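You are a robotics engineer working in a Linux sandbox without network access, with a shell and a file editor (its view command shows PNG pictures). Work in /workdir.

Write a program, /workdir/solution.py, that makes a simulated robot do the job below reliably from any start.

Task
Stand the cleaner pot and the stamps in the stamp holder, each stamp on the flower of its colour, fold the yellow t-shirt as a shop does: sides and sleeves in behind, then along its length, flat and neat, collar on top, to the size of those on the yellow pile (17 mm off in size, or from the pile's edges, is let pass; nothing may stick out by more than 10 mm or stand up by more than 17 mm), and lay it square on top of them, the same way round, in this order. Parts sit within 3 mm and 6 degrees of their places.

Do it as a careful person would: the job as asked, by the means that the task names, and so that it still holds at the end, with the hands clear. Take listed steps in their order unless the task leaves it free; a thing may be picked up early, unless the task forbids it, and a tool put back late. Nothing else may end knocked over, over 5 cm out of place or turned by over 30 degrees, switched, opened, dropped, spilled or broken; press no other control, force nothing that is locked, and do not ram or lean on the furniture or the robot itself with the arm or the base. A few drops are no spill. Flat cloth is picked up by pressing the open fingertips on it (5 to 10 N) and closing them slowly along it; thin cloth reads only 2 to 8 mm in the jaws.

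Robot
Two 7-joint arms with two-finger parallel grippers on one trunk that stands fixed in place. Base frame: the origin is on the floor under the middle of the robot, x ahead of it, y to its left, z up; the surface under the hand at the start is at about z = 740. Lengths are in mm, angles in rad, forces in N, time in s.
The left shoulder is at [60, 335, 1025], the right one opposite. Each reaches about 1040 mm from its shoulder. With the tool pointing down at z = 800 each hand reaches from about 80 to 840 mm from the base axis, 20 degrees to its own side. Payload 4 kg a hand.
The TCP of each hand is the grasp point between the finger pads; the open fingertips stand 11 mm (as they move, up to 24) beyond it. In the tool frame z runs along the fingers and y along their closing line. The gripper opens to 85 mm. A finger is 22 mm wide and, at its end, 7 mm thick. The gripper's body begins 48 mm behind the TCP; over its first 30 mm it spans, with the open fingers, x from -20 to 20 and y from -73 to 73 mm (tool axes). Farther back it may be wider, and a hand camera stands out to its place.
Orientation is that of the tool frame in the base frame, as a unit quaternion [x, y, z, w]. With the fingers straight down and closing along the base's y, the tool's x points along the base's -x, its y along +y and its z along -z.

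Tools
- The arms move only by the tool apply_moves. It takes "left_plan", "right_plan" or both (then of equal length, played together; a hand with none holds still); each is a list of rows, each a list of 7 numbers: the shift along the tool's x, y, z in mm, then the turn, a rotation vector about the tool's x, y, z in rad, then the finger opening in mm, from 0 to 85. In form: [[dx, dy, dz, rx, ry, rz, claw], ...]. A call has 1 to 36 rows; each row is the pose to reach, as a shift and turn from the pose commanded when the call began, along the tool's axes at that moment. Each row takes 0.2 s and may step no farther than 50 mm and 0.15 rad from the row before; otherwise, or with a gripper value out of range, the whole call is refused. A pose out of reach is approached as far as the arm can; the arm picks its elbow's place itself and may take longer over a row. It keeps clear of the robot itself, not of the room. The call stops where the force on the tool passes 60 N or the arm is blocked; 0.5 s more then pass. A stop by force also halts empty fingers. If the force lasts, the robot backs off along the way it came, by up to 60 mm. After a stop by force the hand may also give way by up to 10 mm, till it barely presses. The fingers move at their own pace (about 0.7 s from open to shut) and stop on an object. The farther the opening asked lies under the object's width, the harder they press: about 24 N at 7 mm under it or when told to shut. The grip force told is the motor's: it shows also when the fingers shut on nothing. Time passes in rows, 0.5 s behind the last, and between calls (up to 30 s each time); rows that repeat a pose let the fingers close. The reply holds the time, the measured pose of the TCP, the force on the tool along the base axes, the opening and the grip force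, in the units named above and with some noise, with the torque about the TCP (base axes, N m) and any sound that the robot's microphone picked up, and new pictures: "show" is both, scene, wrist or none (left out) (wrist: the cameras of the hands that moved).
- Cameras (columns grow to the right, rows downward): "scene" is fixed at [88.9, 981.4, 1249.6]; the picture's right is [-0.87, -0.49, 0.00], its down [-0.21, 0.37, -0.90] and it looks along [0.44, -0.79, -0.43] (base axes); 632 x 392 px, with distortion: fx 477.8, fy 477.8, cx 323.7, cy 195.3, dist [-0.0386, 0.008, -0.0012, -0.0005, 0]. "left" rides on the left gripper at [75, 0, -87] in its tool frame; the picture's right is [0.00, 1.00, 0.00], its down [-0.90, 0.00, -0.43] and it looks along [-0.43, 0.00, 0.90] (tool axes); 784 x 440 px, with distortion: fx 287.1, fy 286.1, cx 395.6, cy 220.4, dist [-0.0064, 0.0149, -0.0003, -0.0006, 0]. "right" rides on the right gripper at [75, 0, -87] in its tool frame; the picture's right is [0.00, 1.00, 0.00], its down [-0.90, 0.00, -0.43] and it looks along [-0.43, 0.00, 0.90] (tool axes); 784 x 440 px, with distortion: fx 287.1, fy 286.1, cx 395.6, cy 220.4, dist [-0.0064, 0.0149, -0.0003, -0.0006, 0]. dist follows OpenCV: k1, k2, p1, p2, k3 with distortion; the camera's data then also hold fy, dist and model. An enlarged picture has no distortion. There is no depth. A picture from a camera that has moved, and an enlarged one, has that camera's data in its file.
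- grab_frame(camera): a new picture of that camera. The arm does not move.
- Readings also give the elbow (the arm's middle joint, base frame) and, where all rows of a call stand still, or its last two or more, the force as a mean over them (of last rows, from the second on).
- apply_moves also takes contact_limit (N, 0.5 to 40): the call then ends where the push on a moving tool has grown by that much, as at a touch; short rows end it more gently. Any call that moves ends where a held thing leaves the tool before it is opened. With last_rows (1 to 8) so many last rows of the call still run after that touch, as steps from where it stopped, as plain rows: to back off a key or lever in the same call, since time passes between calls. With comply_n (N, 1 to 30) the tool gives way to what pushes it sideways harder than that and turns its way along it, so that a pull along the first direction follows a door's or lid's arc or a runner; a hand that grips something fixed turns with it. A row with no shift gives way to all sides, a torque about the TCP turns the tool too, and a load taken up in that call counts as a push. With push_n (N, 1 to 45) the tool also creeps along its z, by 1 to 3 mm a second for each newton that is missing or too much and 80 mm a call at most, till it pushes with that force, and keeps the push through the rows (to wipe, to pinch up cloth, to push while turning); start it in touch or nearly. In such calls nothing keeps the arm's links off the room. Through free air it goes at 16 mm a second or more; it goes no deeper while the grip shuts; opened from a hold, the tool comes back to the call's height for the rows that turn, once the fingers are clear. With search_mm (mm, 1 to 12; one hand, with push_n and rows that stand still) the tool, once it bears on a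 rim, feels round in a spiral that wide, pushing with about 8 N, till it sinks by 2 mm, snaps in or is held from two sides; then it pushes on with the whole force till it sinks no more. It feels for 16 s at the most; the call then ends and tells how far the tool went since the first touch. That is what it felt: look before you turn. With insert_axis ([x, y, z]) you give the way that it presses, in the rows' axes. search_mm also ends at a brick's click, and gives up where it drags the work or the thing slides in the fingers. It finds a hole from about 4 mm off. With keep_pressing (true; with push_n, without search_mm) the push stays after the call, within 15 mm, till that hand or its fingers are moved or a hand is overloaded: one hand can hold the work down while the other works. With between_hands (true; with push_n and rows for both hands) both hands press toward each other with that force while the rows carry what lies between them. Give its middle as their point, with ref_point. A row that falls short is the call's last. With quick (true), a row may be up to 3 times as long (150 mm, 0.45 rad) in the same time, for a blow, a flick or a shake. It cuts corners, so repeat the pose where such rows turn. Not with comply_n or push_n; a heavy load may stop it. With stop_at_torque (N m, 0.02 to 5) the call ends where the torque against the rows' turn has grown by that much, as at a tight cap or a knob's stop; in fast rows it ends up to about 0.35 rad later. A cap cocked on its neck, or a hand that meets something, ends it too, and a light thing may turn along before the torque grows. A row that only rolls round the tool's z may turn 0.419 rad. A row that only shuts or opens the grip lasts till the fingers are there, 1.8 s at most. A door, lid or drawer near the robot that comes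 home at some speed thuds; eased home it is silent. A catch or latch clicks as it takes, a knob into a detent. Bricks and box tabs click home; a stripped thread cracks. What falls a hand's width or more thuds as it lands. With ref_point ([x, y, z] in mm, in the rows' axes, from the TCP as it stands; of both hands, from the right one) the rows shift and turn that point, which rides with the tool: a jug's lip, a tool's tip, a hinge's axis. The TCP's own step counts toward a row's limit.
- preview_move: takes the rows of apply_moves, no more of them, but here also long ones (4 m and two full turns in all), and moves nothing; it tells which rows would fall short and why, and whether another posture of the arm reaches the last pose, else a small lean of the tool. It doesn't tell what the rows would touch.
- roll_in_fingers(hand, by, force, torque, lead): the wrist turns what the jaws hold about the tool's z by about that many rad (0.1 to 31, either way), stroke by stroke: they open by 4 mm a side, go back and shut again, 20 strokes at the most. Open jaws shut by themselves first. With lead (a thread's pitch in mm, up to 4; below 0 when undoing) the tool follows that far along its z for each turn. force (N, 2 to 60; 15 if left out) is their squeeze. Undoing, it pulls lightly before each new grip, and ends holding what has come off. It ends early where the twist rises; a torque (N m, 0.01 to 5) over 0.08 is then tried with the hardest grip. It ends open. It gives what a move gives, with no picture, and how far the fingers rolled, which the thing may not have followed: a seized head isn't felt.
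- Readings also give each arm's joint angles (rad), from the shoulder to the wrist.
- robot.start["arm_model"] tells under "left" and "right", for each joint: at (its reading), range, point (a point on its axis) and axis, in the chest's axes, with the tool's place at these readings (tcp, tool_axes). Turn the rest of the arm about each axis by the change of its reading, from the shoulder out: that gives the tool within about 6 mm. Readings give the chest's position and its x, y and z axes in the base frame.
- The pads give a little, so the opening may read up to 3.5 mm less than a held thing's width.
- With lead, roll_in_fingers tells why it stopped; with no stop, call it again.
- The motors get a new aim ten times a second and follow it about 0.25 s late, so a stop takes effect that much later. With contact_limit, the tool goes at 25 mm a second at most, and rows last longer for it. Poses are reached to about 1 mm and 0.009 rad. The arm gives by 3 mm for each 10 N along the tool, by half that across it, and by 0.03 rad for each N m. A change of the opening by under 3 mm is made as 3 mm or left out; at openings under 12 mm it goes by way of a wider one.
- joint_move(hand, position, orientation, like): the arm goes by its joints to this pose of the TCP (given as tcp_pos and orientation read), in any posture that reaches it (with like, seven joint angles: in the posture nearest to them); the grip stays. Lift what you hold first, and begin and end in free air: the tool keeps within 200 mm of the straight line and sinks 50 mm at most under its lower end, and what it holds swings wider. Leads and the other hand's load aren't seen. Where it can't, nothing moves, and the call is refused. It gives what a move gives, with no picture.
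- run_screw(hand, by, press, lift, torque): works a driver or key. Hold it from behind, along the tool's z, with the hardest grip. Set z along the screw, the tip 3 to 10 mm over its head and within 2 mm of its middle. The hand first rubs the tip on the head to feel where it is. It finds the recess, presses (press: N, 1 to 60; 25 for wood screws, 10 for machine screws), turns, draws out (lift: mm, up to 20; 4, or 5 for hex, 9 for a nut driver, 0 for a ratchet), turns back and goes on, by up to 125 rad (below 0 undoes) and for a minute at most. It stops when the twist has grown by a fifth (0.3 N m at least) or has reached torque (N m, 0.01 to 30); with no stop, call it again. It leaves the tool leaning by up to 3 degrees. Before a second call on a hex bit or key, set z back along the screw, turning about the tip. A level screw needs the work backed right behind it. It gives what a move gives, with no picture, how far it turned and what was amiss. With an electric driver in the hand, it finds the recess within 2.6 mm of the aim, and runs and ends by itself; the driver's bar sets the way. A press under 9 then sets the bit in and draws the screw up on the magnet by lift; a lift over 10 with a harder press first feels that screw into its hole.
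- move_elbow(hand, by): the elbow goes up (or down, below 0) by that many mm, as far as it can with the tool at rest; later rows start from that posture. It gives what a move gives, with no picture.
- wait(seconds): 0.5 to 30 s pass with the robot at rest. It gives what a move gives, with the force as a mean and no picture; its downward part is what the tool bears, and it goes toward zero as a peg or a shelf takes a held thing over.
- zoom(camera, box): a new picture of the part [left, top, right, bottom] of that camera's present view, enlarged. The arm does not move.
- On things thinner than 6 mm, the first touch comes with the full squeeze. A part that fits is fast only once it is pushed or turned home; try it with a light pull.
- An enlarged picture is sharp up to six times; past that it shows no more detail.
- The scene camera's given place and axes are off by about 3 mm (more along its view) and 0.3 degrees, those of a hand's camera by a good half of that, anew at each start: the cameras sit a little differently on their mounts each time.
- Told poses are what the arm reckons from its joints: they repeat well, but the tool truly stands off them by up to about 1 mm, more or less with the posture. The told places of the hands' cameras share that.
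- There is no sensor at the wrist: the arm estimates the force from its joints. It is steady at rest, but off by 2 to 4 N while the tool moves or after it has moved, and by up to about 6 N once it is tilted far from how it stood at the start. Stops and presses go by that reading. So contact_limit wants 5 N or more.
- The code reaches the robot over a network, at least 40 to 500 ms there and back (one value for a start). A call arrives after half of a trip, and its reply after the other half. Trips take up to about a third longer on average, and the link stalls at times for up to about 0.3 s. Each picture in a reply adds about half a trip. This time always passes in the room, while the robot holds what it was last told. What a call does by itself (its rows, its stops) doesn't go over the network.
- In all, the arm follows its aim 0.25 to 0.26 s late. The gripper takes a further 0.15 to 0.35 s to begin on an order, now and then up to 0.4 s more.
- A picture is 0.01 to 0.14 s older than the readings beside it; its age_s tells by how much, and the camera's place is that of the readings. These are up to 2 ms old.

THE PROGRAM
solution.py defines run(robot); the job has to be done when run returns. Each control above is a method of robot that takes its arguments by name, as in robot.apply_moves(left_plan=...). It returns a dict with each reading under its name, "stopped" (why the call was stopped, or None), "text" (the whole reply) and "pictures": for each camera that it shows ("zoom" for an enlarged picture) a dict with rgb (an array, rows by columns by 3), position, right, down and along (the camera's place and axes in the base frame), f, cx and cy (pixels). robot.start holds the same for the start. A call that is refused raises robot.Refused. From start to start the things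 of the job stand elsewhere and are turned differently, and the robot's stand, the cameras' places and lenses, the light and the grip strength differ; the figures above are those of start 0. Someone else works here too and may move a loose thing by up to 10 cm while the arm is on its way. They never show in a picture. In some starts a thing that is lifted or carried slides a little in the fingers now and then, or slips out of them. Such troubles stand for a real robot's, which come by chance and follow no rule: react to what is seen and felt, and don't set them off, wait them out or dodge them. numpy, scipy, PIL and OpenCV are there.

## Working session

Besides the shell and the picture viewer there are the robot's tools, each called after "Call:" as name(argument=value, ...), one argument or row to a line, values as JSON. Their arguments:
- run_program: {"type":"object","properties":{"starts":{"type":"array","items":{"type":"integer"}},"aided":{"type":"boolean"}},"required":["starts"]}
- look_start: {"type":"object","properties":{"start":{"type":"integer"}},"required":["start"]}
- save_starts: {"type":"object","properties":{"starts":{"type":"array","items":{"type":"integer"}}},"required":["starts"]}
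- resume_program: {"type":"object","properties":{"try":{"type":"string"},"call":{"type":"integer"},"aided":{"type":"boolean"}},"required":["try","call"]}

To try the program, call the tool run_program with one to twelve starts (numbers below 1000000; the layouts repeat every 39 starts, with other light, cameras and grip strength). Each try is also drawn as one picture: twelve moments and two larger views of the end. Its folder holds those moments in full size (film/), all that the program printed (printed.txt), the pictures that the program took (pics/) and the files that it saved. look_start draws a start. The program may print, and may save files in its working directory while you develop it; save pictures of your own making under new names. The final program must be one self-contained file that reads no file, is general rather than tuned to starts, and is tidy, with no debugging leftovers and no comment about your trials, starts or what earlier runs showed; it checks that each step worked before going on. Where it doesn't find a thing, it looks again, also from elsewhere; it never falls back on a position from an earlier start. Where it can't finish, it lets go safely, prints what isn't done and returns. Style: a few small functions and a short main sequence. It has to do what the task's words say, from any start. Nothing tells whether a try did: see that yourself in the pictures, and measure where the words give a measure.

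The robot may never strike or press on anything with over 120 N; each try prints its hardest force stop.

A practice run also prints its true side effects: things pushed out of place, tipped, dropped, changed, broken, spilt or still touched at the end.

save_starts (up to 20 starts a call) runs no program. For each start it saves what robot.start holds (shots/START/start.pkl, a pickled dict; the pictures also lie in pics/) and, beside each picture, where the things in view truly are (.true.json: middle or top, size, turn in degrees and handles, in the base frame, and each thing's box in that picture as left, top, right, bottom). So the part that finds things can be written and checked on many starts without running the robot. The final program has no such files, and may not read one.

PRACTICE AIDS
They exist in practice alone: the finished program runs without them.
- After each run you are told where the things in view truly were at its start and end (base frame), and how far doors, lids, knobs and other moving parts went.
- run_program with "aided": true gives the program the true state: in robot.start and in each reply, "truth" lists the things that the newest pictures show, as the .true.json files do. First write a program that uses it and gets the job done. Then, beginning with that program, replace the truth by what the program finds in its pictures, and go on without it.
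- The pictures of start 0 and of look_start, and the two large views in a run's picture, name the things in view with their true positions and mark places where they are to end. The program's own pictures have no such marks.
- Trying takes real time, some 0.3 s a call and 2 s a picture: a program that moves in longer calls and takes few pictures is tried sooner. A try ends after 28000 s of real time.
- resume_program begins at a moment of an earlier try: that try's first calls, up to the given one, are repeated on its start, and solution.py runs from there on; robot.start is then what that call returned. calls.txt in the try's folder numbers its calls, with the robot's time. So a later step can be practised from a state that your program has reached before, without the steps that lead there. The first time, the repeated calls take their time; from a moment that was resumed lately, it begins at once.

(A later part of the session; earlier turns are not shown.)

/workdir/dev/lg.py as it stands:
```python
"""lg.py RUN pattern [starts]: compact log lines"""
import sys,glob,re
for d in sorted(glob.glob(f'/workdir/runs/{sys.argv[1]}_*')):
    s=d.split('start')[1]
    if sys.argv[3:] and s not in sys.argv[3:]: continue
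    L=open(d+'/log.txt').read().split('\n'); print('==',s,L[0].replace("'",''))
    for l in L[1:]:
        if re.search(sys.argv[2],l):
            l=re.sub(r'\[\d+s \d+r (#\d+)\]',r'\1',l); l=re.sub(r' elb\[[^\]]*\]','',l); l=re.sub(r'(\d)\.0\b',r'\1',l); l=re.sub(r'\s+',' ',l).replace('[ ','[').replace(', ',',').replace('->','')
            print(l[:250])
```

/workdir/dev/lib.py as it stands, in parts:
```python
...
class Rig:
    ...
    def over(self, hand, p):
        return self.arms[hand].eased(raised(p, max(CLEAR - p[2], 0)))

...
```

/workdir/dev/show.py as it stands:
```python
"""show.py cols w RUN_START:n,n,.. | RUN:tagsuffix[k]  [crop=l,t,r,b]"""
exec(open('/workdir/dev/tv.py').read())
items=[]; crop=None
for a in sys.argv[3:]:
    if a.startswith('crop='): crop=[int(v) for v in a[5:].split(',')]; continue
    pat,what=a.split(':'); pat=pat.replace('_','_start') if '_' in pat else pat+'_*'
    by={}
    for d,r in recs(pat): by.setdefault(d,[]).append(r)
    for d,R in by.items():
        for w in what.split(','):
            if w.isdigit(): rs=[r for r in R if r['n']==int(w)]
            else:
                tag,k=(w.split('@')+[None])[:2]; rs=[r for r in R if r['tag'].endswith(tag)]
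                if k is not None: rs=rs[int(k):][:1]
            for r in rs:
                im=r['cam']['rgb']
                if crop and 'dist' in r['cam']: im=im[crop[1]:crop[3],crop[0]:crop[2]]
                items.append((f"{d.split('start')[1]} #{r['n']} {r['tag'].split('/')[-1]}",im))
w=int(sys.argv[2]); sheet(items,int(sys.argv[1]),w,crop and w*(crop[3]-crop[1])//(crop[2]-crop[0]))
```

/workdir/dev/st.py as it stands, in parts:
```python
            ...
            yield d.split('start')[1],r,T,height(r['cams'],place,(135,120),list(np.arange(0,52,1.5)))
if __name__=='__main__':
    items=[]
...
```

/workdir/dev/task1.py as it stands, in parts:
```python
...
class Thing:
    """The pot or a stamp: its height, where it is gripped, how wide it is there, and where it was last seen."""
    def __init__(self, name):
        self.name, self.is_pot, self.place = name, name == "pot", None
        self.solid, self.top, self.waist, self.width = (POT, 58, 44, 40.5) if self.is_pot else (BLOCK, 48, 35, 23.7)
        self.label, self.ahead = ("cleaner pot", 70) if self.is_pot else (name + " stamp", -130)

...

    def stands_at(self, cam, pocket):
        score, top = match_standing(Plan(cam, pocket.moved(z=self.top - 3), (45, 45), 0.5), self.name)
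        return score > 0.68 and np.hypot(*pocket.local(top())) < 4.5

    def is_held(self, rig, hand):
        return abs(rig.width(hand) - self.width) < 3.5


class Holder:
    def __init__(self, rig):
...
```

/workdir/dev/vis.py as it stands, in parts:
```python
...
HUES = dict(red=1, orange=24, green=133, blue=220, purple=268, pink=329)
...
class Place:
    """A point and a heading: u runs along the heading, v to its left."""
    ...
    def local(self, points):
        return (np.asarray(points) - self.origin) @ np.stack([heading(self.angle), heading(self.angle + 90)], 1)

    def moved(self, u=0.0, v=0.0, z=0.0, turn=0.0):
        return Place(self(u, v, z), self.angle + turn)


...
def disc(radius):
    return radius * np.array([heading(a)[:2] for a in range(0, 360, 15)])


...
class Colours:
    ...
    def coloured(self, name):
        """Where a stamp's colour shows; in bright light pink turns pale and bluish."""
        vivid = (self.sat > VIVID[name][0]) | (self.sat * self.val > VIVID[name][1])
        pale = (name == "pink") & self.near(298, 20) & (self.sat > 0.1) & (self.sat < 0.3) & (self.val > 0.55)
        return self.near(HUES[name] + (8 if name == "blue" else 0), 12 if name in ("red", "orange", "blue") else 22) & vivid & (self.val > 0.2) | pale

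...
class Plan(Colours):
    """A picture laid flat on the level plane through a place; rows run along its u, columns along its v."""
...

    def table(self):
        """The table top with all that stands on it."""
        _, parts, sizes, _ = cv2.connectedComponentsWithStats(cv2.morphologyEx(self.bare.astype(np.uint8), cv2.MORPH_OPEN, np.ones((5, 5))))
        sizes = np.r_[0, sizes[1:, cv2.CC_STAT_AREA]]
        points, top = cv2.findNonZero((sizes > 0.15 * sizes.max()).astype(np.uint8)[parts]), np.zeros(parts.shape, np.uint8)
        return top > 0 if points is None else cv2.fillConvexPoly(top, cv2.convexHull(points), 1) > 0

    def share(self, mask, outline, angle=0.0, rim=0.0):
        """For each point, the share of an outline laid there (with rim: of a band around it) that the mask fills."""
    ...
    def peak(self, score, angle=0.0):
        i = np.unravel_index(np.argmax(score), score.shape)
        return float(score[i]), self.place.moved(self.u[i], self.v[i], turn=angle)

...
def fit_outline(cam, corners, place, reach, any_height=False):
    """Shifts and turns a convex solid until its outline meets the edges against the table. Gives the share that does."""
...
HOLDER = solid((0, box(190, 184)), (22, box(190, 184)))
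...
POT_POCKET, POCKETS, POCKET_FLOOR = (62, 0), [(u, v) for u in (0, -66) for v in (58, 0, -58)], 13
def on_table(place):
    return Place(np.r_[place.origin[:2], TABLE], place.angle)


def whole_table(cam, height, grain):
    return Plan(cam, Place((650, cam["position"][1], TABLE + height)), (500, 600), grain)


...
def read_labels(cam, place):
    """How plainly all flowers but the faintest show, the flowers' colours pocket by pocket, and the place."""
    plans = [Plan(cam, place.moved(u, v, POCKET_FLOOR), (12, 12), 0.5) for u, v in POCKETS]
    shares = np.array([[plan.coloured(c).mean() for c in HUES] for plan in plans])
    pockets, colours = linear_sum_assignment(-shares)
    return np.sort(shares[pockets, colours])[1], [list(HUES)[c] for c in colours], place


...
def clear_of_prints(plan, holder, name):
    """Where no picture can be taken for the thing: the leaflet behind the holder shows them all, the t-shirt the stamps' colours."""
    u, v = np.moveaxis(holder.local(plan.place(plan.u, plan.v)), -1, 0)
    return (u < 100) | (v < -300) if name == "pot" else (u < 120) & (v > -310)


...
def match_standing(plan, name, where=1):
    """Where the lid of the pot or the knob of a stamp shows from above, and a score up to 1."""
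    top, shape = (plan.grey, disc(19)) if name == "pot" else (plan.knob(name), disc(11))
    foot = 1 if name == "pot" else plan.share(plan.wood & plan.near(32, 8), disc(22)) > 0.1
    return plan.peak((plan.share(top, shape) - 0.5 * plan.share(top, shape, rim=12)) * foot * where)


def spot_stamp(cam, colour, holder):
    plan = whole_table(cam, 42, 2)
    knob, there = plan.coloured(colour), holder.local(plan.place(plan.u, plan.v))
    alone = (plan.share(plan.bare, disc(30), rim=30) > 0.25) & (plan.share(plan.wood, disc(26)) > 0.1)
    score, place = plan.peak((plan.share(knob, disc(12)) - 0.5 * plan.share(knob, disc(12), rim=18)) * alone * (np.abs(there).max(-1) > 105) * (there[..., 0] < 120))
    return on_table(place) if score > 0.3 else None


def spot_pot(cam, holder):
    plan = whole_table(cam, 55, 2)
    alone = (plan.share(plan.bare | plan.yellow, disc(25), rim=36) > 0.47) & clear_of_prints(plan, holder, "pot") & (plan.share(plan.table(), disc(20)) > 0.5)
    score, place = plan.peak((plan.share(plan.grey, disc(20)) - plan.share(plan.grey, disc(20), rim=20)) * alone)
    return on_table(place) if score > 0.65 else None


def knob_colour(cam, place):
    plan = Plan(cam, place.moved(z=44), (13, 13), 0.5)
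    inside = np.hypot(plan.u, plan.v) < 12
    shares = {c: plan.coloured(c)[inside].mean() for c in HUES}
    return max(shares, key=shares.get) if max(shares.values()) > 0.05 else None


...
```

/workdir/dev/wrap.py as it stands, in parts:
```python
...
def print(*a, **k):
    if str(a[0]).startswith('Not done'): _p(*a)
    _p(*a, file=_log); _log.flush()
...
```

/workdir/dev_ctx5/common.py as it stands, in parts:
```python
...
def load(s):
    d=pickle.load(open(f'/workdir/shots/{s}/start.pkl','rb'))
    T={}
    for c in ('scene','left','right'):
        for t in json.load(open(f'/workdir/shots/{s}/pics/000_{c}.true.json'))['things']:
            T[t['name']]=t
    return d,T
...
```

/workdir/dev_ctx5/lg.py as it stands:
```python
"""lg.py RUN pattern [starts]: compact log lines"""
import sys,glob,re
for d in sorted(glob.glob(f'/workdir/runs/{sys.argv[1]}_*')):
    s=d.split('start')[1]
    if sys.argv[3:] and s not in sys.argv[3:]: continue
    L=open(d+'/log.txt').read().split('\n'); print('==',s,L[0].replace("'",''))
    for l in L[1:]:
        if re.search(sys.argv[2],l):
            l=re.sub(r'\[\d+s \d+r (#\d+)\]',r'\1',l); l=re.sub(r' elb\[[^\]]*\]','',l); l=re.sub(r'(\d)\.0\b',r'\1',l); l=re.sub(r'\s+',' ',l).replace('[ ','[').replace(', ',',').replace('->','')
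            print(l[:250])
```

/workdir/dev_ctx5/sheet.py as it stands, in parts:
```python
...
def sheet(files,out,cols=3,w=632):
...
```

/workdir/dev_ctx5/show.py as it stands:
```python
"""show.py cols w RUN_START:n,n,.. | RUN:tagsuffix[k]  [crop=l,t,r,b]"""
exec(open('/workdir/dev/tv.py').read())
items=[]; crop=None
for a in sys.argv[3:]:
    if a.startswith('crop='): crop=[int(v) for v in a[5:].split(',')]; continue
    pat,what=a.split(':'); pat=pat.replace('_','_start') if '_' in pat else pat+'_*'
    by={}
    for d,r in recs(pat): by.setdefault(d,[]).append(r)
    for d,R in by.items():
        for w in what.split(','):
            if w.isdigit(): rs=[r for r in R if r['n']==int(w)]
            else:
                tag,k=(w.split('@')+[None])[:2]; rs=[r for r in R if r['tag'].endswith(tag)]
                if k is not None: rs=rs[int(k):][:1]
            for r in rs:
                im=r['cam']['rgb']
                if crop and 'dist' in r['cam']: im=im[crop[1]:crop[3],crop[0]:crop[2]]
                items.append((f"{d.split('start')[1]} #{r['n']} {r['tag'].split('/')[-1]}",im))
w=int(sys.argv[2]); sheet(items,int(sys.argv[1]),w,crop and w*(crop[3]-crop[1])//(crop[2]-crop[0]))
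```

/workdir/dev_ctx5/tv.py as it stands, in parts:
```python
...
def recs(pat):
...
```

```bash
cd /workdir; python3 dev/lg.py 030 'lacks|insert|rescue|Not' 378 | cut -c1-120 | head -24; python3 dev/show.py 4 390 030_378:lacks@5,lacks@7,search@6,search@7 030_359:lacks@6,lacks@7 030_1022:53,54
```

```text
== 378 layout 27 {stereo: 1}
#10 lacks  (pot purple pink orange red blue green) 
#31 lacks  (pot purple pink orange red blue green) 
#45 insert  True 
#47 lacks  (purple pink orange red blue green) 
#63 insert  True 
#65 lacks  (pink orange red blue green) 
#97 insert  True 
#99 lacks  (pink orange red blue green) 
#115 insert  True 
#117 lacks  (orange red blue green) 
#128 rescue  None 
#131 lacks  (orange red blue green) 
#147 insert  True 
#149 lacks  (orange red blue green) 
#153 insert  False 
#173 rescue  P(578,486.8,740,0) 
#175 lacks  (orange red blue green) 
#198 insert  True 
#200 lacks  (orange red blue green) 
#204 insert  False 
#206 rescue  None 
#208 lacks  (orange red blue green) 
#212 insert  False 
```

View /workdir/viz/s.png

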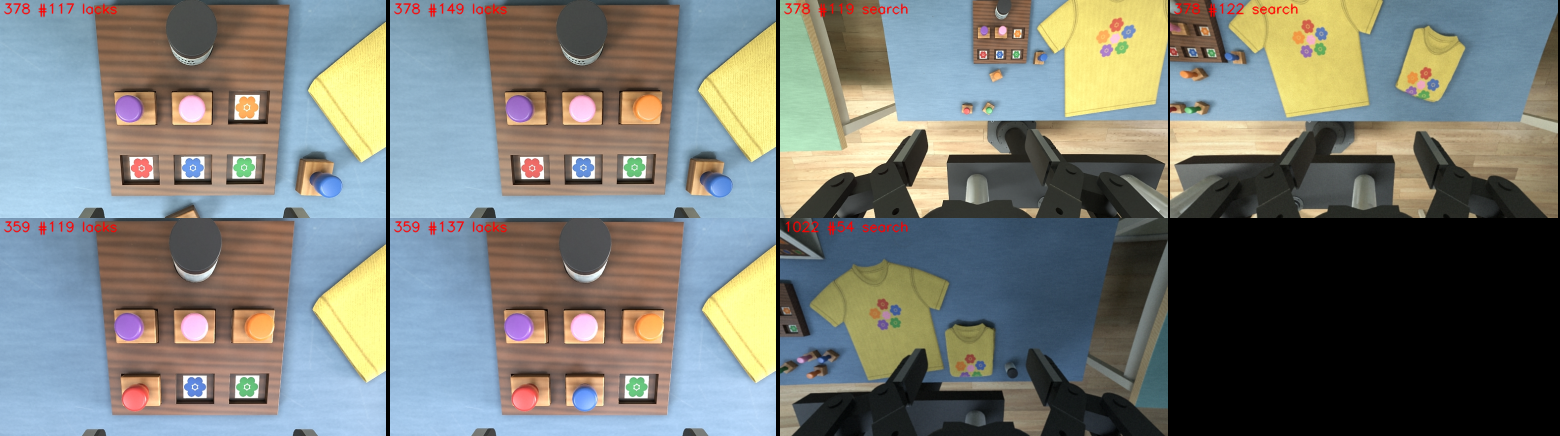

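```bash
cd /workdir; ls runs | cut -d_ -f1 | sort | uniq -c | tr '\n' ' '; cat > dev/cache1.py <<'E'
"""collects pictures of task 1 with truth into /tmp/c1.pkl"""
exec(open('/workdir/dev/tv.py').read())
out=[]
for run in sys.argv[1:]:
    H={}
    for d,r in recs(run+'_*'):
        if 'holder' in r['T']: H[d]=r['T']['holder']
        if r['tag'].split('/')[-1] in ('search','lacks','pick') and d in H and ('advance' in r['tag'] or 'lacks' in r['tag']):
            r['holder']=H[d]; r['run']=d; out.append(r)
pickle.dump(out,open('/tmp/c1.pkl','wb')); import collections; print(collections.Counter((r['tag'],'dist' in r['cam']) for r in out))
E
python3 dev/cache1.py 024 025 030; ls -la /tmp/c1.pkl; nproc; free -g | head -2
```

```text
      1 002       1 004       1 005       1 006       1 007       2 008       6 009      10 010       1 011       9 012       6 013      10 014      12 015      12 016      12 017      12 018      12 019       8 020       6 021      12 022      12 023      12 024      12 025      12 030 Counter({('advance/insert/pick', False): 540, ('lacks', False): 377, ('advance/search', True): 283, ('advance/bring_nearer/pick', False): 66, ('advance/bring_nearer/search', True): 37, ('advance/rescue/search', True): 14})
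-rw-r--r-- 1 agent agent 1373619883 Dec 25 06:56 /tmp/c1.pkl
2
               total        used        free      shared  buff/cache   available
Mem:               3           0           2           0           1           3
```

```bash
cd /workdir; rm /tmp/c1.pkl; cat > dev/ev3.py <<'E'
"""ev3.py RUN.. : Thing.spot on recorded search pictures, also over-exposed (K=1.35)"""
exec(open('/workdir/dev/tv.py').read())
import collections
def brighter(cam,k):
    if k==1: return cam
    rgb=np.clip(cam['rgb']*k,0,255).astype(np.uint8); return dict(cam,rgb=rgb,gain=cam['gain']/k)
def pictures(runs,tag):
    for run in runs:
        H={}
        for d,r in recs(run if '_' in run else run+'_*'):
            if 'holder' in r['T']: t=r['T']['holder']; H[d]=Place((*t['centre'][:2],740),t['yaw']+90)
            if r['tag'].endswith(tag) and d in H: yield d,r,H[d]
if __name__=='__main__':
  S=collections.defaultdict(list); names=os.environ.get('N','orange').split(',')
  for d,r,holder in pictures(sys.argv[1:],'advance/search'):
    if r['hand']!='left' and names!=['pot']: continue
    for name in names:
      t=r['T'].get('cleaner' if name=='pot' else name)
      there=bool(t and t['tilt']<10 and np.abs(holder.local(t['centre'])).max()>100)
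      for k in map(float,os.environ.get('K','1,1.3').split(',')):
        cam=brighter(r['cam'],k); p=spot_pot(cam,holder) if name=='pot' else spot_stamp(cam,name,holder)
        e=np.linalg.norm(p.origin[:2]-t['centre'][:2]) if p and t else None
        kind=('hit' if e is not None and e<25 else 'miss' if p is None else 'wrong') if there else ('none' if p is None else 'false')
        S[name,k,kind].append((d,r['n'],e,p and p.origin[:2],t and t['centre'][:2]))
  for key in sorted(S):
    L=S[key]; print(key,len(L),np.percentile([x[2] for x in L],(50,90,100)) if key[2]=='hit' else '' if key[2]=='none' else ' '.join(f"{x[0].replace('start','')}#{x[1]}"+('' if x[3] is None else str(x[3].astype(int))) for x in L[:8]))
E
time python3 dev/ev3.py 025 030
```

```text
('orange', 1.0, 'false') 3 025_356#86[ 335 -230] 025_356#104[ 337 -227] 025_356#122[ 337 -226]
('orange', 1.0, 'hit') 68 [2.2 4.1 5.3]
('orange', 1.0, 'miss') 4 030_359#67 030_378#49 030_378#67 030_378#119
('orange', 1.0, 'none') 80 
('orange', 1.3, 'false') 3 025_356#86[ 335 -230] 025_356#104[ 337 -227] 025_356#122[ 337 -226]
('orange', 1.3, 'hit') 60 [2.2 4.8 8.6]
('orange', 1.3, 'miss') 12 025_360#50 030_1010#97 030_1017#49 030_1017#119 030_359#49 030_359#67 030_359#85 030_378#49
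('orange', 1.3, 'none') 80 
real	0m32.328s
user	0m30.524s
sys	0m2.255s
```

```bash
cd /workdir; cp -r dev dev_ctx6; python3 - <<'E'
import re
s=open('dev/vis.py').read()
old=s[s.index('def spot_stamp('):s.index('def spot_pot(')]
new='''def spot_stamp(cam, colour, holder):
    """Looks for the knob; in glare the orange one looks like its block, and that stamp is the one that is wooden all over."""
    for height, wooden in ((42, False), (24, True))[:1 + (colour == "orange")]:
        plan = whole_table(cam, height, 2)
        knob, radius = (plan.wood & (plan.val > 0.4), 17) if wooden else (plan.coloured(colour), 12)
        alone = (plan.share(plan.bare, disc(30), rim=30) > 0.25) & (plan.share(plan.wood, disc(26)) > 0.1) & clear_of_prints(plan, holder, colour)
        outside = np.abs(holder.local(plan.place(plan.u, plan.v))).max(-1) > 105
        score, place = plan.peak((plan.share(knob, disc(radius)) - 0.5 * plan.share(knob, disc(radius), rim=18)) * alone * outside)
        if score > (0.8 if wooden else 0.3):
            return on_table(place)
    return None


'''
open('dev/vis.py','w').write(s.replace(old,new))
E
cat > /tmp/a.py <<'E'
__name__='x'
exec(open('/workdir/dev/ev3.py').read())
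S=collections.defaultdict(list)
for d,r,holder in pictures(sys.argv[1:],'advance/search'):
    if r['hand']!='left': continue
    t=r['T'].get('orange'); there=bool(t and t['tilt']<10 and np.abs(holder.local(t['centre'])).max()>100)
    for k in (1,1.3,1.6):
        plan=whole_table(brighter(r['cam'],k),24,2); knob=plan.wood&(plan.val>0.4)
        alone=(plan.share(plan.bare, disc(30), rim=30) > 0.25)&clear_of_prints(plan,holder,'orange')&(np.abs(holder.local(plan.place(plan.u, plan.v))).max(-1) > 105)&plan.table()
        sc=(plan.share(knob, disc(17)))*alone
        near=np.linalg.norm(plan.place(plan.u,plan.v)[...,:2]-(t['centre'][:2] if there else (0,0)),axis=-1)<30
        if there: s,p=plan.peak(sc*near); S[k,'true'].append(s); S[k,'err'].append(np.linalg.norm(p.origin[:2]-t['centre'][:2]))
        S[k,'other'].append(plan.peak(sc*~near)[0])
np.set_printoptions(precision=2)
for k in sorted(S): print(k,np.percentile(S[k],(0,5,25,50,75,95,100)))
E
python3 /tmp/a.py 025 030
```

```text
(1, 'err') [0.1  0.26 1.22 2.01 2.4  5.79 6.1 ]
(1, 'other') [0.   0.39 0.43 0.47 0.57 0.69 0.71]
(1, 'true') [0.84 0.88 0.92 0.93 0.95 0.98 0.99]
(1.3, 'err') [0.11 0.72 1.35 2.17 4.05 6.05 7.86]
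(1.3, 'other') [0.   0.31 0.41 0.45 0.51 0.6  0.69]
(1.3, 'true') [0.29 0.48 0.89 0.93 0.96 0.98 0.99]
(1.6, 'err') [  0.11   0.72   1.81   3.4    6.15 618.79 651.8 ]
(1.6, 'other') [0.   0.06 0.39 0.44 0.51 0.6  0.69]
(1.6, 'true') [ 0.   -0.    0.6   0.88  0.93  0.98  0.99]
```

```bash
cd /workdir; python3 - <<'E'
s=open('dev/vis.py').read()
old=s[s.index('def spot_stamp('):s.index('def spot_pot(')]
new='''def spot_stamp(cam, colour, holder):
    plan = whole_table(cam, 35, 2)
    knob, off_holder = plan.coloured(colour), np.abs(holder.local(plan.place(plan.u, plan.v))).max(-1) > 105
    alone = (plan.share(plan.bare, disc(30), rim=30) > 0.25) & (plan.share(plan.wood, disc(26)) > 0.1) & off_holder & clear_of_prints(plan, holder, colour)
    score = np.maximum(plan.share(knob, disc(12)) - 0.5 * plan.share(knob, disc(12), rim=18), (colour == "orange") * plan.all_wood() - 0.48)
    score, place = plan.peak(score * (alone & plan.table()))
    return on_table(place) if score > 0.3 else None


'''
s=s.replace(old,new)
s=s.replace('''    def table(self):''','''    def all_wood(self):
        """In glare the orange knob looks like its block; that stamp alone is then wooden all over, for which this nears 1."""
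        return self.share(self.wood & (self.val > 0.4), disc(17))

    def table(self):''')
open('dev/vis.py','w').write(s)
E
time N=orange,pink,blue,red,green,purple K=1,1.25 python3 dev/ev3.py 030
```

```text
('blue', 1.0, 'hit') 66 [3.2 4.6 5.8]
('blue', 1.0, 'none') 20 
('blue', 1.25, 'hit') 64 [3.1 4.6 5.8]
('blue', 1.25, 'miss') 2 030_359#49 030_359#67
('blue', 1.25, 'none') 20 
('green', 1.0, 'hit') 78 [2.5 3.9 5.2]
('green', 1.0, 'none') 8 
('green', 1.25, 'hit') 78 [2.4 3.9 5.2]
('green', 1.25, 'none') 8 
('orange', 1.0, 'hit') 37 [2.2 3.9 4.3]
('orange', 1.0, 'none') 49 
('orange', 1.25, 'hit') 30 [2.3 4.4 6.5]
('orange', 1.25, 'miss') 7 030_359#49 030_359#67 030_359#85 030_378#49 030_378#67 030_378#101 030_378#119
('orange', 1.25, 'none') 49 
('pink', 1.0, 'false') 7 030_359#284[612 509] 030_359#305[614 507] 030_359#326[614 508] 030_359#347[620 506] 030_359#368[622 507] 030_359#389[624 508] 030_359#410[632 505]
('pink', 1.0, 'hit') 24 [2.8 4.1 5.2]
('pink', 1.0, 'none') 55 
('pink', 1.25, 'false') 7 030_359#284[622 515] 030_359#305[618 515] 030_359#326[616 508] 030_359#347[620 506] 030_359#368[622 507] 030_359#389[624 508] 030_359#410[632 505]
('pink', 1.25, 'hit') 21 [2.9 4.2 5.2]
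('pink', 1.25, 'miss') 3 030_359#49 030_359#67 030_378#67
('pink', 1.25, 'none') 55 
('purple', 1.0, 'hit') 11 [2.5 4.3 5.3]
('purple', 1.0, 'none') 75 
('purple', 1.25, 'false') 1 030_1029#67[388 289]
('purple', 1.25, 'hit') 11 [2.5 4.3 5.3]
('purple', 1.25, 'none') 74 
('red', 1.0, 'hit') 54 [2.  4.5 5.1]
('red', 1.0, 'none') 32 
('red', 1.25, 'hit') 53 [2.  4.6 5.4]
('red', 1.25, 'miss') 1 030_378#260
('red', 1.25, 'none') 32 
real	1m59.661s
user	1m56.707s
sys	0m5.444s
```

```bash
cd /workdir; python3 dev/lg.py 030 '#(19|2[0-9]|30)[0-9]\]|Not' 359 | cut -c1-170 | head -60; python3 dev/show.py 4 390 030_359:284,287,290,292,294,296,298,300
```

```text
== 359 layout 8 {stereo: 1}
#202 lower  3.83 (array([0.7,-0.5,3.8,-0.3,0. ,0.1]),24)
#203 transfer  True ('left',array([571. ,340.2,787.1,0. ,0. ,180. ,45.7]),array([490. ,661. ,769.1,0. ,0. ,120. ,45.7]))
#203 rescue  P(490,661,740,0) 
#205 refit  True ('P(571.2,397.8,740,-0.1)',np.float64(3),[[571,400,751],-90,0])
#205 lacks  (orange blue green) 
#207 fit  P(491.1,658.1,740,119.6) ('orange',[[491,660,764],-150,0])
#209 fit  P(489.3,659,740,-60.4) ('orange',[[491,660,764],-150,0])
#213 held_place  P(488.6,658.3,818,-60.2) 
#215 refit  True ('P(571.5,398.3,740,-0.1)',np.float64(3),[[571,400,751],-90,0])
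#218 lower  -0.00 (array([0.2,-0. ,-0. ,-0.1,0. ,0. ]),23.5)
#219 insert  True 
#221 refit  True ('P(571,398,740,-0.1)',np.float64(3),[[571,400,751],-90,0])
#221 lacks  (green) 
#223 search  P(344,411.3,740,0) 
#225 fit  P(345.7,411.2,740,39.1) ('green',[[346,413,764],-51,0])
#227 fit  P(347.3,412,740,39.1) ('green',[[346,413,764],-51,0])
#231 held_place  P(348.3,410.3,818,44.3) 
#233 refit  True ('P(570.8,398,740,-0.2)',np.float64(3),[[571,400,751],-90,0])
#236 lower  -0.90 (array([0.8,-0.7,-0.9,-0. ,-0.2,-0.2]),23.5)
#237 insert  True 
#239 refit  True ('P(570.8,398.1,740,-0.1)',np.float64(3),[[571,400,751],-90,0])
#239 lacks  (pink orange red blue) 
#241 spot_fallen  (P(570,397.3,793,0) False) ('pink',[[571,400,777],-90,0])
#241 search  P(570,397.3,793,0) 
#243 fit  None ('pink',[[571,400,777],-90,0])
#243 insert  False 
#245 spot_fallen  (P(571,398.3,793,0) False) ('pink',[[571,400,777],-90,0])
#247 spot_fallen  (P(571,398.3,793,0) False) ('pink',[[571,400,777],-90,0])
#249 search  P(502,644.4,740,0) 
#262 lower  4.53 (array([0.3,-0.5,4.5,0.2,-0.3,-0.3]),23.5)
#263 transfer  True ('left',array([571. ,398.3,787.1,0. ,0. ,180. ,45.7]),array([502. ,644.4,769.1,0. ,0. ,120. ,45.7]))
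#263 rescue  P(502,644.4,740,0) 
#265 refit  True ('P(571,398.1,740,-0.1)',np.float64(3),[[571,400,751],-90,0])
#265 lacks  (pink orange) 
#267 fit  P(503,641.6,740,119.7) ('pink',[[503,644,764],-150,0])
#269 fit  P(501.6,642.9,740,-60.2) ('pink',[[503,644,764],-150,0])
#273 held_place  P(500.3,642.1,817,-59.8) 
#280 insert  True 
#282 refit  True ('P(571,397.8,740,-0.1)',np.float64(3),[[571,400,751],-90,0])
#282 lacks  (pink orange blue) 
#284 search  P(610,507.8,740,0) 
#286 fit  None ('pink',[[628,528,756],-45,90])
#286 insert  False 
#288 spot_fallen  (P(619,518.8,752,-140) True) ('pink',[[628,528,756],-45,90])
#290 spot_fallen  (P(617,516.8,752,-140) True) ('pink',[[628,528,756],-45,90])
#292 search  P(494,655.9,740,0) 
#301 transfer  False ('left',array([617. ,516.8,745.9,0. ,0. ,220. ,45.7]),array([494. ,655.9,745.9,0. ,0. ,300. ,45.7]))
#301 rescue  None 
#303 refit  True ('P(571,398.2,740,-0)',np.float64(3),[[571,400,751],-90,0])
#303 lacks  (pink) 
#305 search  P(612,505.9,740,0) 
#307 fit  None ('pink',[[629,529,755],-37,99])
#307 insert  False 
#309 spot_fallen  (P(622,514.9,752,-130) True) ('pink',[[629,529,755],-37,99])
Not done: fill the stamp holder,fold the t-shirt,lay it on the pile (the pink stamp cannot be put in its pocket)
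```

View /workdir/viz/s.png

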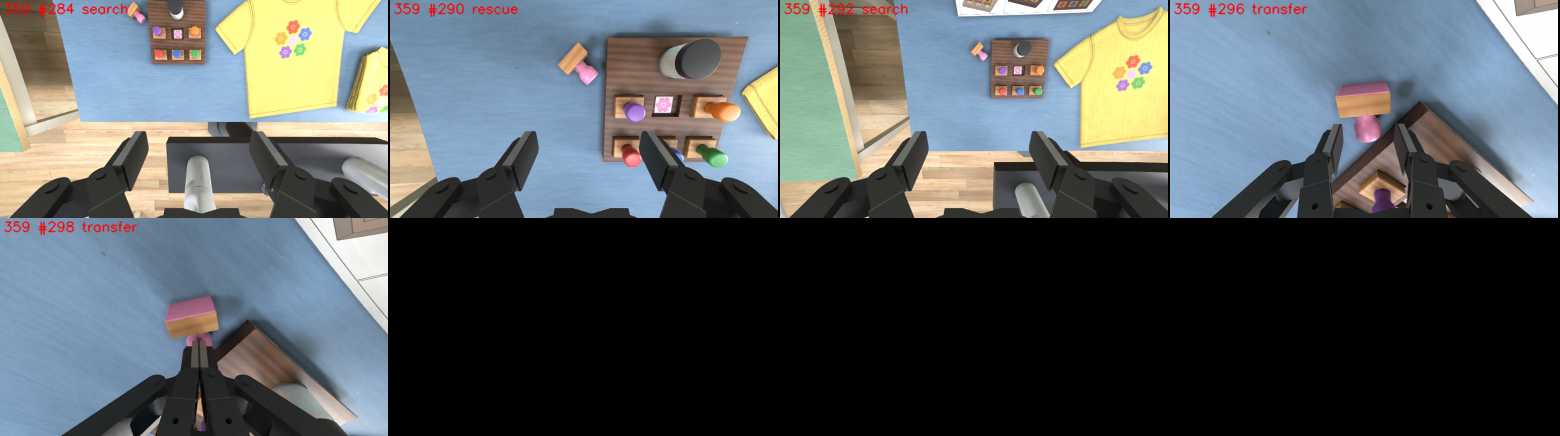

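```bash
cd /workdir; cat > dev/ev4.py <<'E'
"""ev4.py RUN..: pocket check on recorded close-ups, also over-exposed"""
__name__='x'
exec(open('/workdir/dev/ev3.py').read())
S=collections.defaultdict(list); H={}
for d,r,holder in pictures(sys.argv[1:],'lacks'):
    if 'dist' in r['cam']: continue
    sh,place=fit_outline(r['cam'],HOLDER,holder,6)
    if d not in H: s,cols,_=read_labels(r['cam'],place); H[d]=dict(zip(['pot']+cols,[POT_POCKET]+POCKETS))
    for k in map(float,os.environ.get('K','1,1.2').split(',')):
      cam=brighter(r['cam'],k)
      for name,pk in H[d].items():
        pocket=place.moved(*pk,POCKET_FLOOR); t=r['T'].get('cleaner' if name=='pot' else name); th=Thing(name)
        seated=bool(t and t['tilt']<10 and np.hypot(*pocket.local(t['centre']))<5)
        exec(open('/tmp/feat.py').read())
        S[k,name,seated].append(f)
        if os.environ.get('V') and k==1 and seated!=bool(f[-1]): print(d,r['n'],name,seated,np.round(f,2),np.round(cam['gain']*255,2))
np.set_printoptions(precision=2)
for k in sorted(S): a=np.array(S[k],float); print(k,len(a),a.min(0),a.max(0),'wrong',int((a[:,-1]!=k[2]).sum()))
E
cat > /tmp/feat.py <<'E'
plan=Plan(cam,pocket.moved(z=th.top-3),(45,45),0.5); i=tuple(np.array(plan.u.shape)//2)
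top, shape = (plan.grey, disc(19)) if name == "pot" else (plan.knob(name), disc(11))
sc,p=plan.peak(plan.share(top, shape) - 0.5 * plan.share(top, shape, rim=12))
f=(sc,np.hypot(*pocket.local(p())),plan.share(plan.wood & plan.near(32, 8), disc(22))[i],plan.share((plan.wood|plan.yellow)&(plan.val>.45), disc(22))[i],th.stands_at(cam,pocket))
E
V=1 K=1 python3 dev/ev4.py 030_start359 030_start378 | head -40
```

```text
030_start359 137 orange True [0.7 2.7 0.6 0.6 0. ] [0.7 0.7 0.7]
030_start359 163 blue True [0.6 1.1 0.2 0.2 0. ] [0.6 0.6 0.6]
030_start359 179 orange True [0.5 2.7 0.5 0.6 0. ] [0.6 0.7 0.7]
030_start359 205 blue True [0.7 1.1 0.2 0.2 0. ] [0.6 0.6 0.7]
030_start359 239 pink True [0.2 2.5 0.3 0.2 0. ] [0.6 0.6 0.6]
030_start359 239 orange True [0.2 4.3 0.3 0.5 0. ] [0.6 0.6 0.6]
030_start359 239 red True [0.8 6.  0.2 0.1 0. ] [0.6 0.6 0.6]
030_start359 239 blue True [0.2 1.6 0.2 0.1 0. ] [0.6 0.6 0.6]
030_start359 265 orange True [0.7 3.2 0.6 0.6 0. ] [0.7 0.7 0.7]
030_start359 282 orange True [0.2 3.6 0.3 0.5 0. ] [0.6 0.6 0.6]
030_start359 282 blue True [0.2 1.6 0.2 0.2 0. ] [0.6 0.6 0.6]
030_start359 324 orange True [0.5 3.6 0.5 0.6 0. ] [0.6 0.6 0.7]
030_start359 324 blue True [0.7 1.1 0.2 0.2 0. ] [0.6 0.6 0.7]
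030_start359 345 orange True [0.6 3.2 0.5 0.6 0. ] [0.7 0.7 0.7]
030_start359 366 orange True [0.7 3.4 0.6 0.6 0. ] [0.7 0.7 0.7]
030_start359 387 orange True [0.4 3.6 0.5 0.5 0. ] [0.6 0.6 0.6]
030_start359 387 blue True [0.7 1.1 0.2 0.2 0. ] [0.6 0.6 0.6]
030_start359 408 orange True [0.2 3.9 0.3 0.5 0. ] [0.6 0.6 0.6]
030_start359 408 red True [0.7 6.  0.2 0.1 0. ] [0.6 0.6 0.6]
030_start359 408 blue True [0.2 1.6 0.2 0.1 0. ] [0.6 0.6 0.6]
030_start359 448 orange True [0.6 3.6 0.6 0.6 0. ] [0.6 0.7 0.7]
030_start378 149 orange True [0.6 2.2 0.6 0.6 0. ] [0.7 0.7 0.7]
030_start378 200 orange True [0.6 3.2 0.6 0.5 0. ] [0.7 0.7 0.7]
030_start378 208 orange True [0.6 2.9 0.6 0.5 0. ] [0.7 0.7 0.7]
030_start378 216 orange True [0.6 3.5 0.6 0.5 0. ] [0.7 0.7 0.7]
030_start378 276 orange True [0.5 2.5 0.6 0.6 0. ] [0.7 0.7 0.7]
030_start378 318 orange True [0.4 3.9 0.6 0.5 0. ] [0.6 0.6 0.7]
(1.0, 'blue', False) 24 [ 0.58 10.5   0.   -0.    0.  ] [ 0.62 11.51  0.04  0.    0.  ] wrong 0
(1.0, 'blue', True) 15 [0.19 0.5  0.2  0.14 0.  ] [0.89 1.58 0.28 0.23 1.  ] wrong 7
(1.0, 'green', False) 29 [ 0.64 13.9   0.03 -0.    0.  ] [ 0.68 14.6   0.1   0.    0.  ] wrong 0
(1.0, 'green', True) 10 [0.82 0.5  0.12 0.09 1.  ] [1.   0.5  0.22 0.19 1.  ] wrong 0
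(1.0, 'orange', False) 17 [0.16 8.5  0.18 0.17 0.  ] [0.55 9.5  0.21 0.31 0.  ] wrong 0
(1.0, 'orange', True) 22 [0.17 1.12 0.29 0.5  0.  ] [0.84 4.3  0.64 0.57 1.  ] wrong 17
(1.0, 'pink', False) 18 [0.55 0.71 0.01 0.   0.  ] [0.92 2.   0.03 0.06 0.  ] wrong 0
(1.0, 'pink', True) 21 [0.23 0.5  0.28 0.22 0.  ] [1.   2.5  0.38 0.3  1.  ] wrong 1
(1.0, 'pot', False) 4 [ 0.01 25.    0.    0.    0.  ] [ 0.02 29.84  0.08  0.    0.  ] wrong 0
(1.0, 'pot', True) 35 [ 0.99  1.5   0.   -0.    1.  ] [1.   2.24 0.01 0.   1.  ] wrong 0
(1.0, 'purple', False) 6 [0.65 9.51 0.01 0.03 0.  ] [ 0.68 10.05  0.04  0.08  0.  ] wrong 0
(1.0, 'purple', True) 33 [0.98 0.   0.2  0.14 1.  ] [1.   1.58 0.28 0.25 1.  ] wrong 0
(1.0, 'red', False) 20 [ 0.6  13.83  0.   -0.    0.  ] [ 0.63 15.24  0.04  0.    0.  ] wrong 0
```

```bash
cd /workdir; cat > /tmp/feat.py <<'E'
if name=='pot': f=(0,0,0,0,seated)
else:
    plan=Plan(cam,pocket.moved(z=16),(14,18),0.5)
    dark=plan.brown&(plan.val<0.4)|(plan.val<0.15)
    f=(dark.mean(),((plan.wood|plan.yellow)&(plan.val>.4)).mean(),(plan.sat<0.15).mean(),(plan.val<0.3).mean(),seated)
E
K=1,1.2 python3 dev/ev4.py 030 025 | grep -v pot | cut -c1-110
```

```text
(1.0, 'blue', False) 180 [0.17 0.   0.29 0.21 0.  ] [0.29 0.   0.43 0.33 0.  ] wrong 0
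(1.0, 'blue', True) 71 [0.02 0.29 0.01 0.01 1.  ] [0.17 0.46 0.04 0.11 1.  ] wrong 0
(1.0, 'green', False) 205 [0.19 0.   0.32 0.25 0.  ] [0.26 0.   0.46 0.32 0.  ] wrong 0
(1.0, 'green', True) 46 [0.02 0.28 0.   0.05 1.  ] [0.09 0.46 0.   0.13 1.  ] wrong 0
(1.0, 'orange', False) 129 [0.27 0.31 0.23 0.21 0.  ] [0.38 0.34 0.29 0.33 0.  ] wrong 0
(1.0, 'orange', True) 122 [0.  0.9 0.  0.  1. ] [0.06 1.   0.   0.02 1.  ] wrong 0
(1.0, 'pink', False) 107 [0.32 0.   0.26 0.16 0.  ] [0.37 0.01 0.58 0.35 0.  ] wrong 0
(1.0, 'pink', True) 144 [0.   0.35 0.   0.   1.  ] [0.06 0.42 0.49 0.03 1.  ] wrong 0
(1.0, 'purple', False) 75 [0.33 0.   0.25 0.25 0.  ] [0.39 0.   0.33 0.36 0.  ] wrong 0
(1.0, 'purple', True) 176 [0.   0.29 0.   0.   1.  ] [0.11 0.41 0.01 0.02 1.  ] wrong 0
(1.0, 'red', False) 155 [0.31 0.   0.18 0.25 0.  ] [0.42 0.02 0.28 0.39 0.  ] wrong 0
(1.0, 'red', True) 96 [0.02 0.33 0.   0.   1.  ] [0.22 0.51 0.   0.04 1.  ] wrong 0
(1.2, 'blue', False) 180 [0.17 0.   0.29 0.21 0.  ] [0.29 0.   0.44 0.33 0.  ] wrong 0
(1.2, 'blue', True) 71 [0.02 0.18 0.01 0.01 1.  ] [0.17 0.46 0.13 0.12 1.  ] wrong 0
(1.2, 'green', False) 205 [0.19 0.   0.31 0.25 0.  ] [0.26 0.   0.46 0.32 0.  ] wrong 0
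(1.2, 'green', True) 46 [0.02 0.16 0.   0.05 1.  ] [0.09 0.46 0.19 0.13 1.  ] wrong 0
(1.2, 'orange', False) 129 [0.27 0.3  0.24 0.21 0.  ] [0.38 0.34 0.31 0.33 0.  ] wrong 0
(1.2, 'orange', True) 122 [0.   0.72 0.   0.   1.  ] [0.06 1.   0.03 0.02 1.  ] wrong 0
(1.2, 'pink', False) 107 [0.32 0.   0.27 0.16 0.  ] [0.37 0.01 0.64 0.36 0.  ] wrong 0
(1.2, 'pink', True) 144 [0.   0.21 0.   0.   1.  ] [0.06 0.42 0.55 0.03 1.  ] wrong 0
(1.2, 'purple', False) 75 [0.33 0.   0.23 0.25 0.  ] [0.39 0.   0.33 0.37 0.  ] wrong 0
(1.2, 'purple', True) 176 [0.   0.18 0.   0.   1.  ] [0.11 0.41 0.08 0.02 1.  ] wrong 0
(1.2, 'red', False) 155 [0.31 0.   0.19 0.25 0.  ] [0.42 0.02 0.29 0.39 0.  ] wrong 0
(1.2, 'red', True) 96 [0.02 0.26 0.   0.   1.  ] [0.23 0.51 0.09 0.04 1.  ] wrong 0
```

```bash
cd /workdir; python3 - <<'E'
s=open('dev/vis.py').read()
s=s.replace('''    shares = {c: plan.coloured(c)[inside].mean() for c in HUES}
''','''    shares = {c: plan.coloured(c)[inside].mean() + 0.1 * (c == "orange") * plan.wood[inside].mean() for c in HUES}
''')
s=s.replace('''def knob_colour(cam, place):''','''def shows_block(cam, pocket, colour):
    plan = Plan(cam, pocket.moved(z=16), (14, 18), 0.5)
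    return np.mean((plan.wood | plan.yellow) & (plan.val > 0.4)) > (0.55 if colour == "orange" else 0.1)


def knob_colour(cam, place):''')
open('dev/vis.py','w').write(s)
s=open('dev/task1.py').read()
old=s[s.index('    def stands_at('):s.index('    def is_held(')]
s=s.replace(old,'''    def stands_at(self, cam, pocket):
        """Whether its top shows right over the pocket. Glare may hide a knob's colour; for a stamp that was felt to sink in, its block will do."""
        score, top = match_standing(Plan(cam, pocket.moved(z=self.top - 3), (45, 45), 0.5), self.name)
        off = np.hypot(*pocket.local(top()))
        if self.sank_in and not self.is_pot and shows_block(cam, pocket, self.name):
            return score < 0.68 or off < 7
        return score > 0.68 and off < 4.5

''')
s=s.replace('''self.name, self.is_pot, self.place = name, name == "pot", None''','''self.name, self.is_pot, self.place, self.sank_in = name, name == "pot", None, False''')
open('dev/task1.py','w').write(s)
E
N=pot K=1,1.2,0.7 python3 dev/ev3.py 030 025 024 | cut -c1-330; python3 dev/lg.py 030 '.' 1022 | cut -c1-170 | sed -n 2,30p
```

```text
('pot', 0.7, 'hit') 38 [ 2.6  7.4 15.2]
('pot', 0.7, 'miss') 11 030_1022#54 030_1022#66 030_1022#78 030_1022#90 030_1022#102 030_1022#138 030_1022#150 030_1022#162
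('pot', 0.7, 'none') 234 
('pot', 1.0, 'hit') 39 [ 3.   7.2 15.2]
('pot', 1.0, 'miss') 10 030_1022#54 030_1022#66 030_1022#78 030_1022#90 030_1022#138 030_1022#150 030_1022#162 025_382#54
('pot', 1.0, 'none') 234 
('pot', 1.2, 'hit') 39 [ 3.   7.2 15.2]
('pot', 1.2, 'miss') 10 030_1022#54 030_1022#66 030_1022#78 030_1022#90 030_1022#138 030_1022#150 030_1022#162 025_382#54
('pot', 1.2, 'none') 234 
#6 search  P(574,398.9,740,0) 
#8 refit  True ('P(572.1,403.3,740,0.1)',0,[[571,400,751],-90,0])
#10 refit  True ('P(569.8,402,740,0.1)',np.float64(3.7),[[571,400,751],-90,0])
#10 lacks  (pot purple pink orange red blue green) 
#13 search  P(792,-248.8,740,0) 
#15 search  P(330,-475.4,740,0) 
#17 fit  P(791.1,-245.9,740,3.5) ('pot',[[791,-247,769],-76,0])
#19 fit  P(791.2,-246.6,740,3.5) ('pot',[[791,-247,769],-76,0])
#23 held_place  P(790.8,-245.9,817,0) 
#27 lower  0.19 (array([-0.3,-0.2,0.2,-0.2,-0. ,0.2]),40)
#28 bring_nearer  P(330,-475.4,740,0) 
#31 refit  True ('P(570,402.3,740,0.1)',np.float64(3.7),[[571,400,751],-90,0])
#31 lacks  (pot purple pink orange red blue green) 
#33 fit  P(331.9,-473.9,740,8.4) ('pot',[[329,-476,769],-50,0])
#35 fit  P(331.3,-474.4,740,-69.9) ('pot',[[329,-476,769],-50,0])
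#39 held_place  P(332.4,-471.3,819,-72.1) 
#41 refit  True ('P(570.8,402,740,-0)',np.float64(3.7),[[571,400,751],-90,0])
#44 lower  18.31 (array([0.9,-0.1,18.3,-0.2,0.1,-0. ]),39.2)
#48 lower  17.35 (array([1.3,-1.6,17.4,0.1,-0.3,0.3]),39.2)
#49 insert  True 
#51 refit  True ('P(570.2,402,740,0.1)',np.float64(3.7),[[571,400,751],-90,0])
#51 lacks  (pot purple pink orange red blue green) 
#54 spot_fallen  (P(814,-798,760,-180) True) ('pot',[[332,-475,769],-45,0])
#54 search  P(814,-798,760,-180) 
#56 search  P(402,3.2,740,0) 
#58 fit  None ('pot',[[332,-475,769],-45,0])
#58 bring_nearer  None 
#60 spot_fallen  None ('pot',[[332,-475,769],-45,0])
#60 rescue  None 
```

```bash
cd /workdir; cat > /tmp/a.py <<'E'
__name__='x'
exec(open('/workdir/dev/ev3.py').read())
items=[]
for d,r,holder in pictures(['030_start1022','025_start382'],'advance/search'):
    if r['n'] not in (54,102): continue
    t=r['T'].get('cleaner'); cam=r['cam']
    if not t: continue
    plan=whole_table(cam,55,2); near=np.linalg.norm(plan.place(plan.u,plan.v)[...,:2]-t['centre'][:2],axis=-1)<12
    sc=plan.share(plan.grey, disc(20)) - plan.share(plan.grey, disc(20), rim=20); i=np.unravel_index(np.argmax(sc*near),sc.shape)
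    print(d,r['n'],t['centre'],t['tilt'],np.round([sc[i],plan.share(plan.grey, disc(20))[i],plan.share(plan.bare | plan.yellow, disc(25), rim=36)[i],plan.share(plan.table(), disc(20))[i],plan.hue[i],plan.sat[i],plan.val[i]],2).tolist())
    p=Plan(cam,Place((*t['centre'][:2],795)),(90,90),.7); items+=[(d[-5:],p.rgb[::-1,::-1]),('grey',np.dstack([p.grey,p.yellow,p.bare])[::-1,::-1]*1.)]
sheet(items,6,260,260)
E
python3 /tmp/a.py
```

```text
030_start1022 54 [332.0, -475.0, 769.0] 0 [0.6200000047683716, 0.75, 0.46000000834465027, 1.0, 222.1199951171875, 0.10000000149011612, 0.23000000417232513]
030_start1022 102 [332.0, -475.0, 769.0] 0 [0.6499999761581421, 0.7699999809265137, 0.4699999988079071, 1.0, 240.5, 0.07999999821186066, 0.20999999344348907]
025_start382 54 [381.0, 333.0, 769.0] 0 [0.0, 0.0, -0.0, -0.0, 0.0, 0.0, 0.0]
```

View /workdir/viz/s.png

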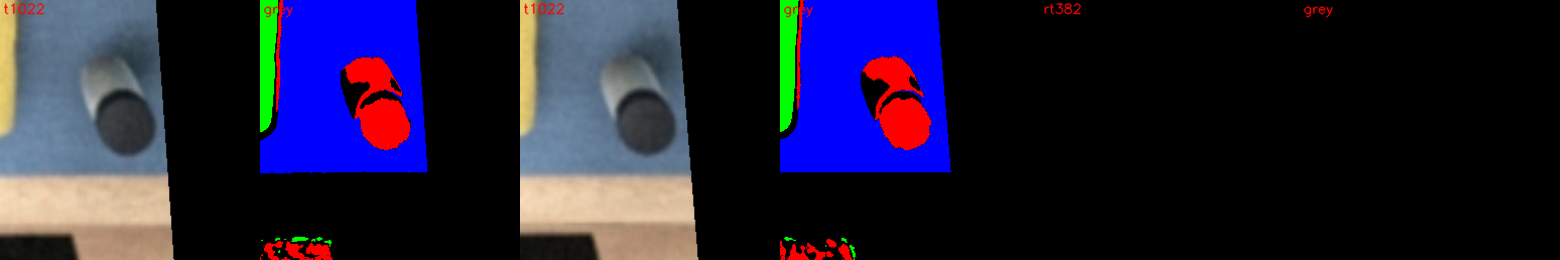

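```bash
cd /workdir; python3 dev/show.py 4 390 030_1022:33,35,39,41; cat > /tmp/a.py <<'E'
exec(open('/workdir/dev/tv.py').read())
for d,r in recs('030_start1022'):
    if 33<=r['n']<=51: t=r['T'].get('cleaner'); print(r['n'],r['tag'],r['at'],r['width'],t and (t['centre'],t['tilt']))
import json
D=[]
for n in range(39):
    T={}
    for f in glob.glob(f'/workdir/shots/{n}/pics/*.true.json'):
        j=json.load(open(f)); j=j if isinstance(j,list) else j.get('things',j)
        for t in j: T[t['name']]=t
    p=next((t for k,t in T.items() if k.startswith('cleaner')),None)
    if p: D.append((int(np.hypot(p['centre'][0]-60,p['centre'][1]-335)),int(np.hypot(p['centre'][0]-60,p['centre'][1]+335)),n))
print(sorted(D))
E
python3 /tmp/a.py
```

```text
33 advance/insert/pick [ 331.3 -475.1  852.2    8.6  -25.9  108.3   85. ] 85.3 ([329.0, -476.0, 769.0], 0)
35 advance/insert/pick [ 332.8 -477.1  805.4    7.3  -21.8  108.3   70.5] 70.5 ([329.0, -476.0, 769.0], 0)
39 advance/insert/pick/held_place [ 333.3 -477.6  857.5    7.3  -22.   108.7    0. ] 39.7 ([329.0, -473.0, 833.0], 3)
41 advance/insert [640.5 398.6 861.6  23.3   0.3 180.2   0. ] 39.2 ([635.0, 398.0, 834.0], 2)
51 lacks [519.8 402.4 904.8  10.9  -0.3 180.   85. ] 85.3 ([332.0, -475.0, 769.0], 0)
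[(790, 572, 5), (819, 507, 10), (836, 601, 9), (866, 598, 38), (872, 537, 16), (886, 650, 0), (905, 759, 32), (912, 620, 22), (931, 685, 7), (934, 736, 8), (935, 681, 31), (944, 777, 37), (958, 651, 29), (973, 641, 2), (976, 748, 1), (980, 668, 15), (995, 691, 34), (1002, 680, 26), (1009, 686, 25), (1021, 711, 23), (1022, 647, 11), (1031, 737, 20), (1047, 688, 14), (1048, 757, 28), (1053, 726, 33), (1053, 731, 19), (1053, 853, 18), (1056, 733, 17), (1070, 697, 6), (1071, 733, 3), (1085, 817, 13), (1085, 869, 24), (1103, 748, 4), (1107, 774, 30), (1115, 837, 21), (1117, 824, 36), (1121, 826, 35), (1127, 813, 27), (1174, 859, 12)]
```

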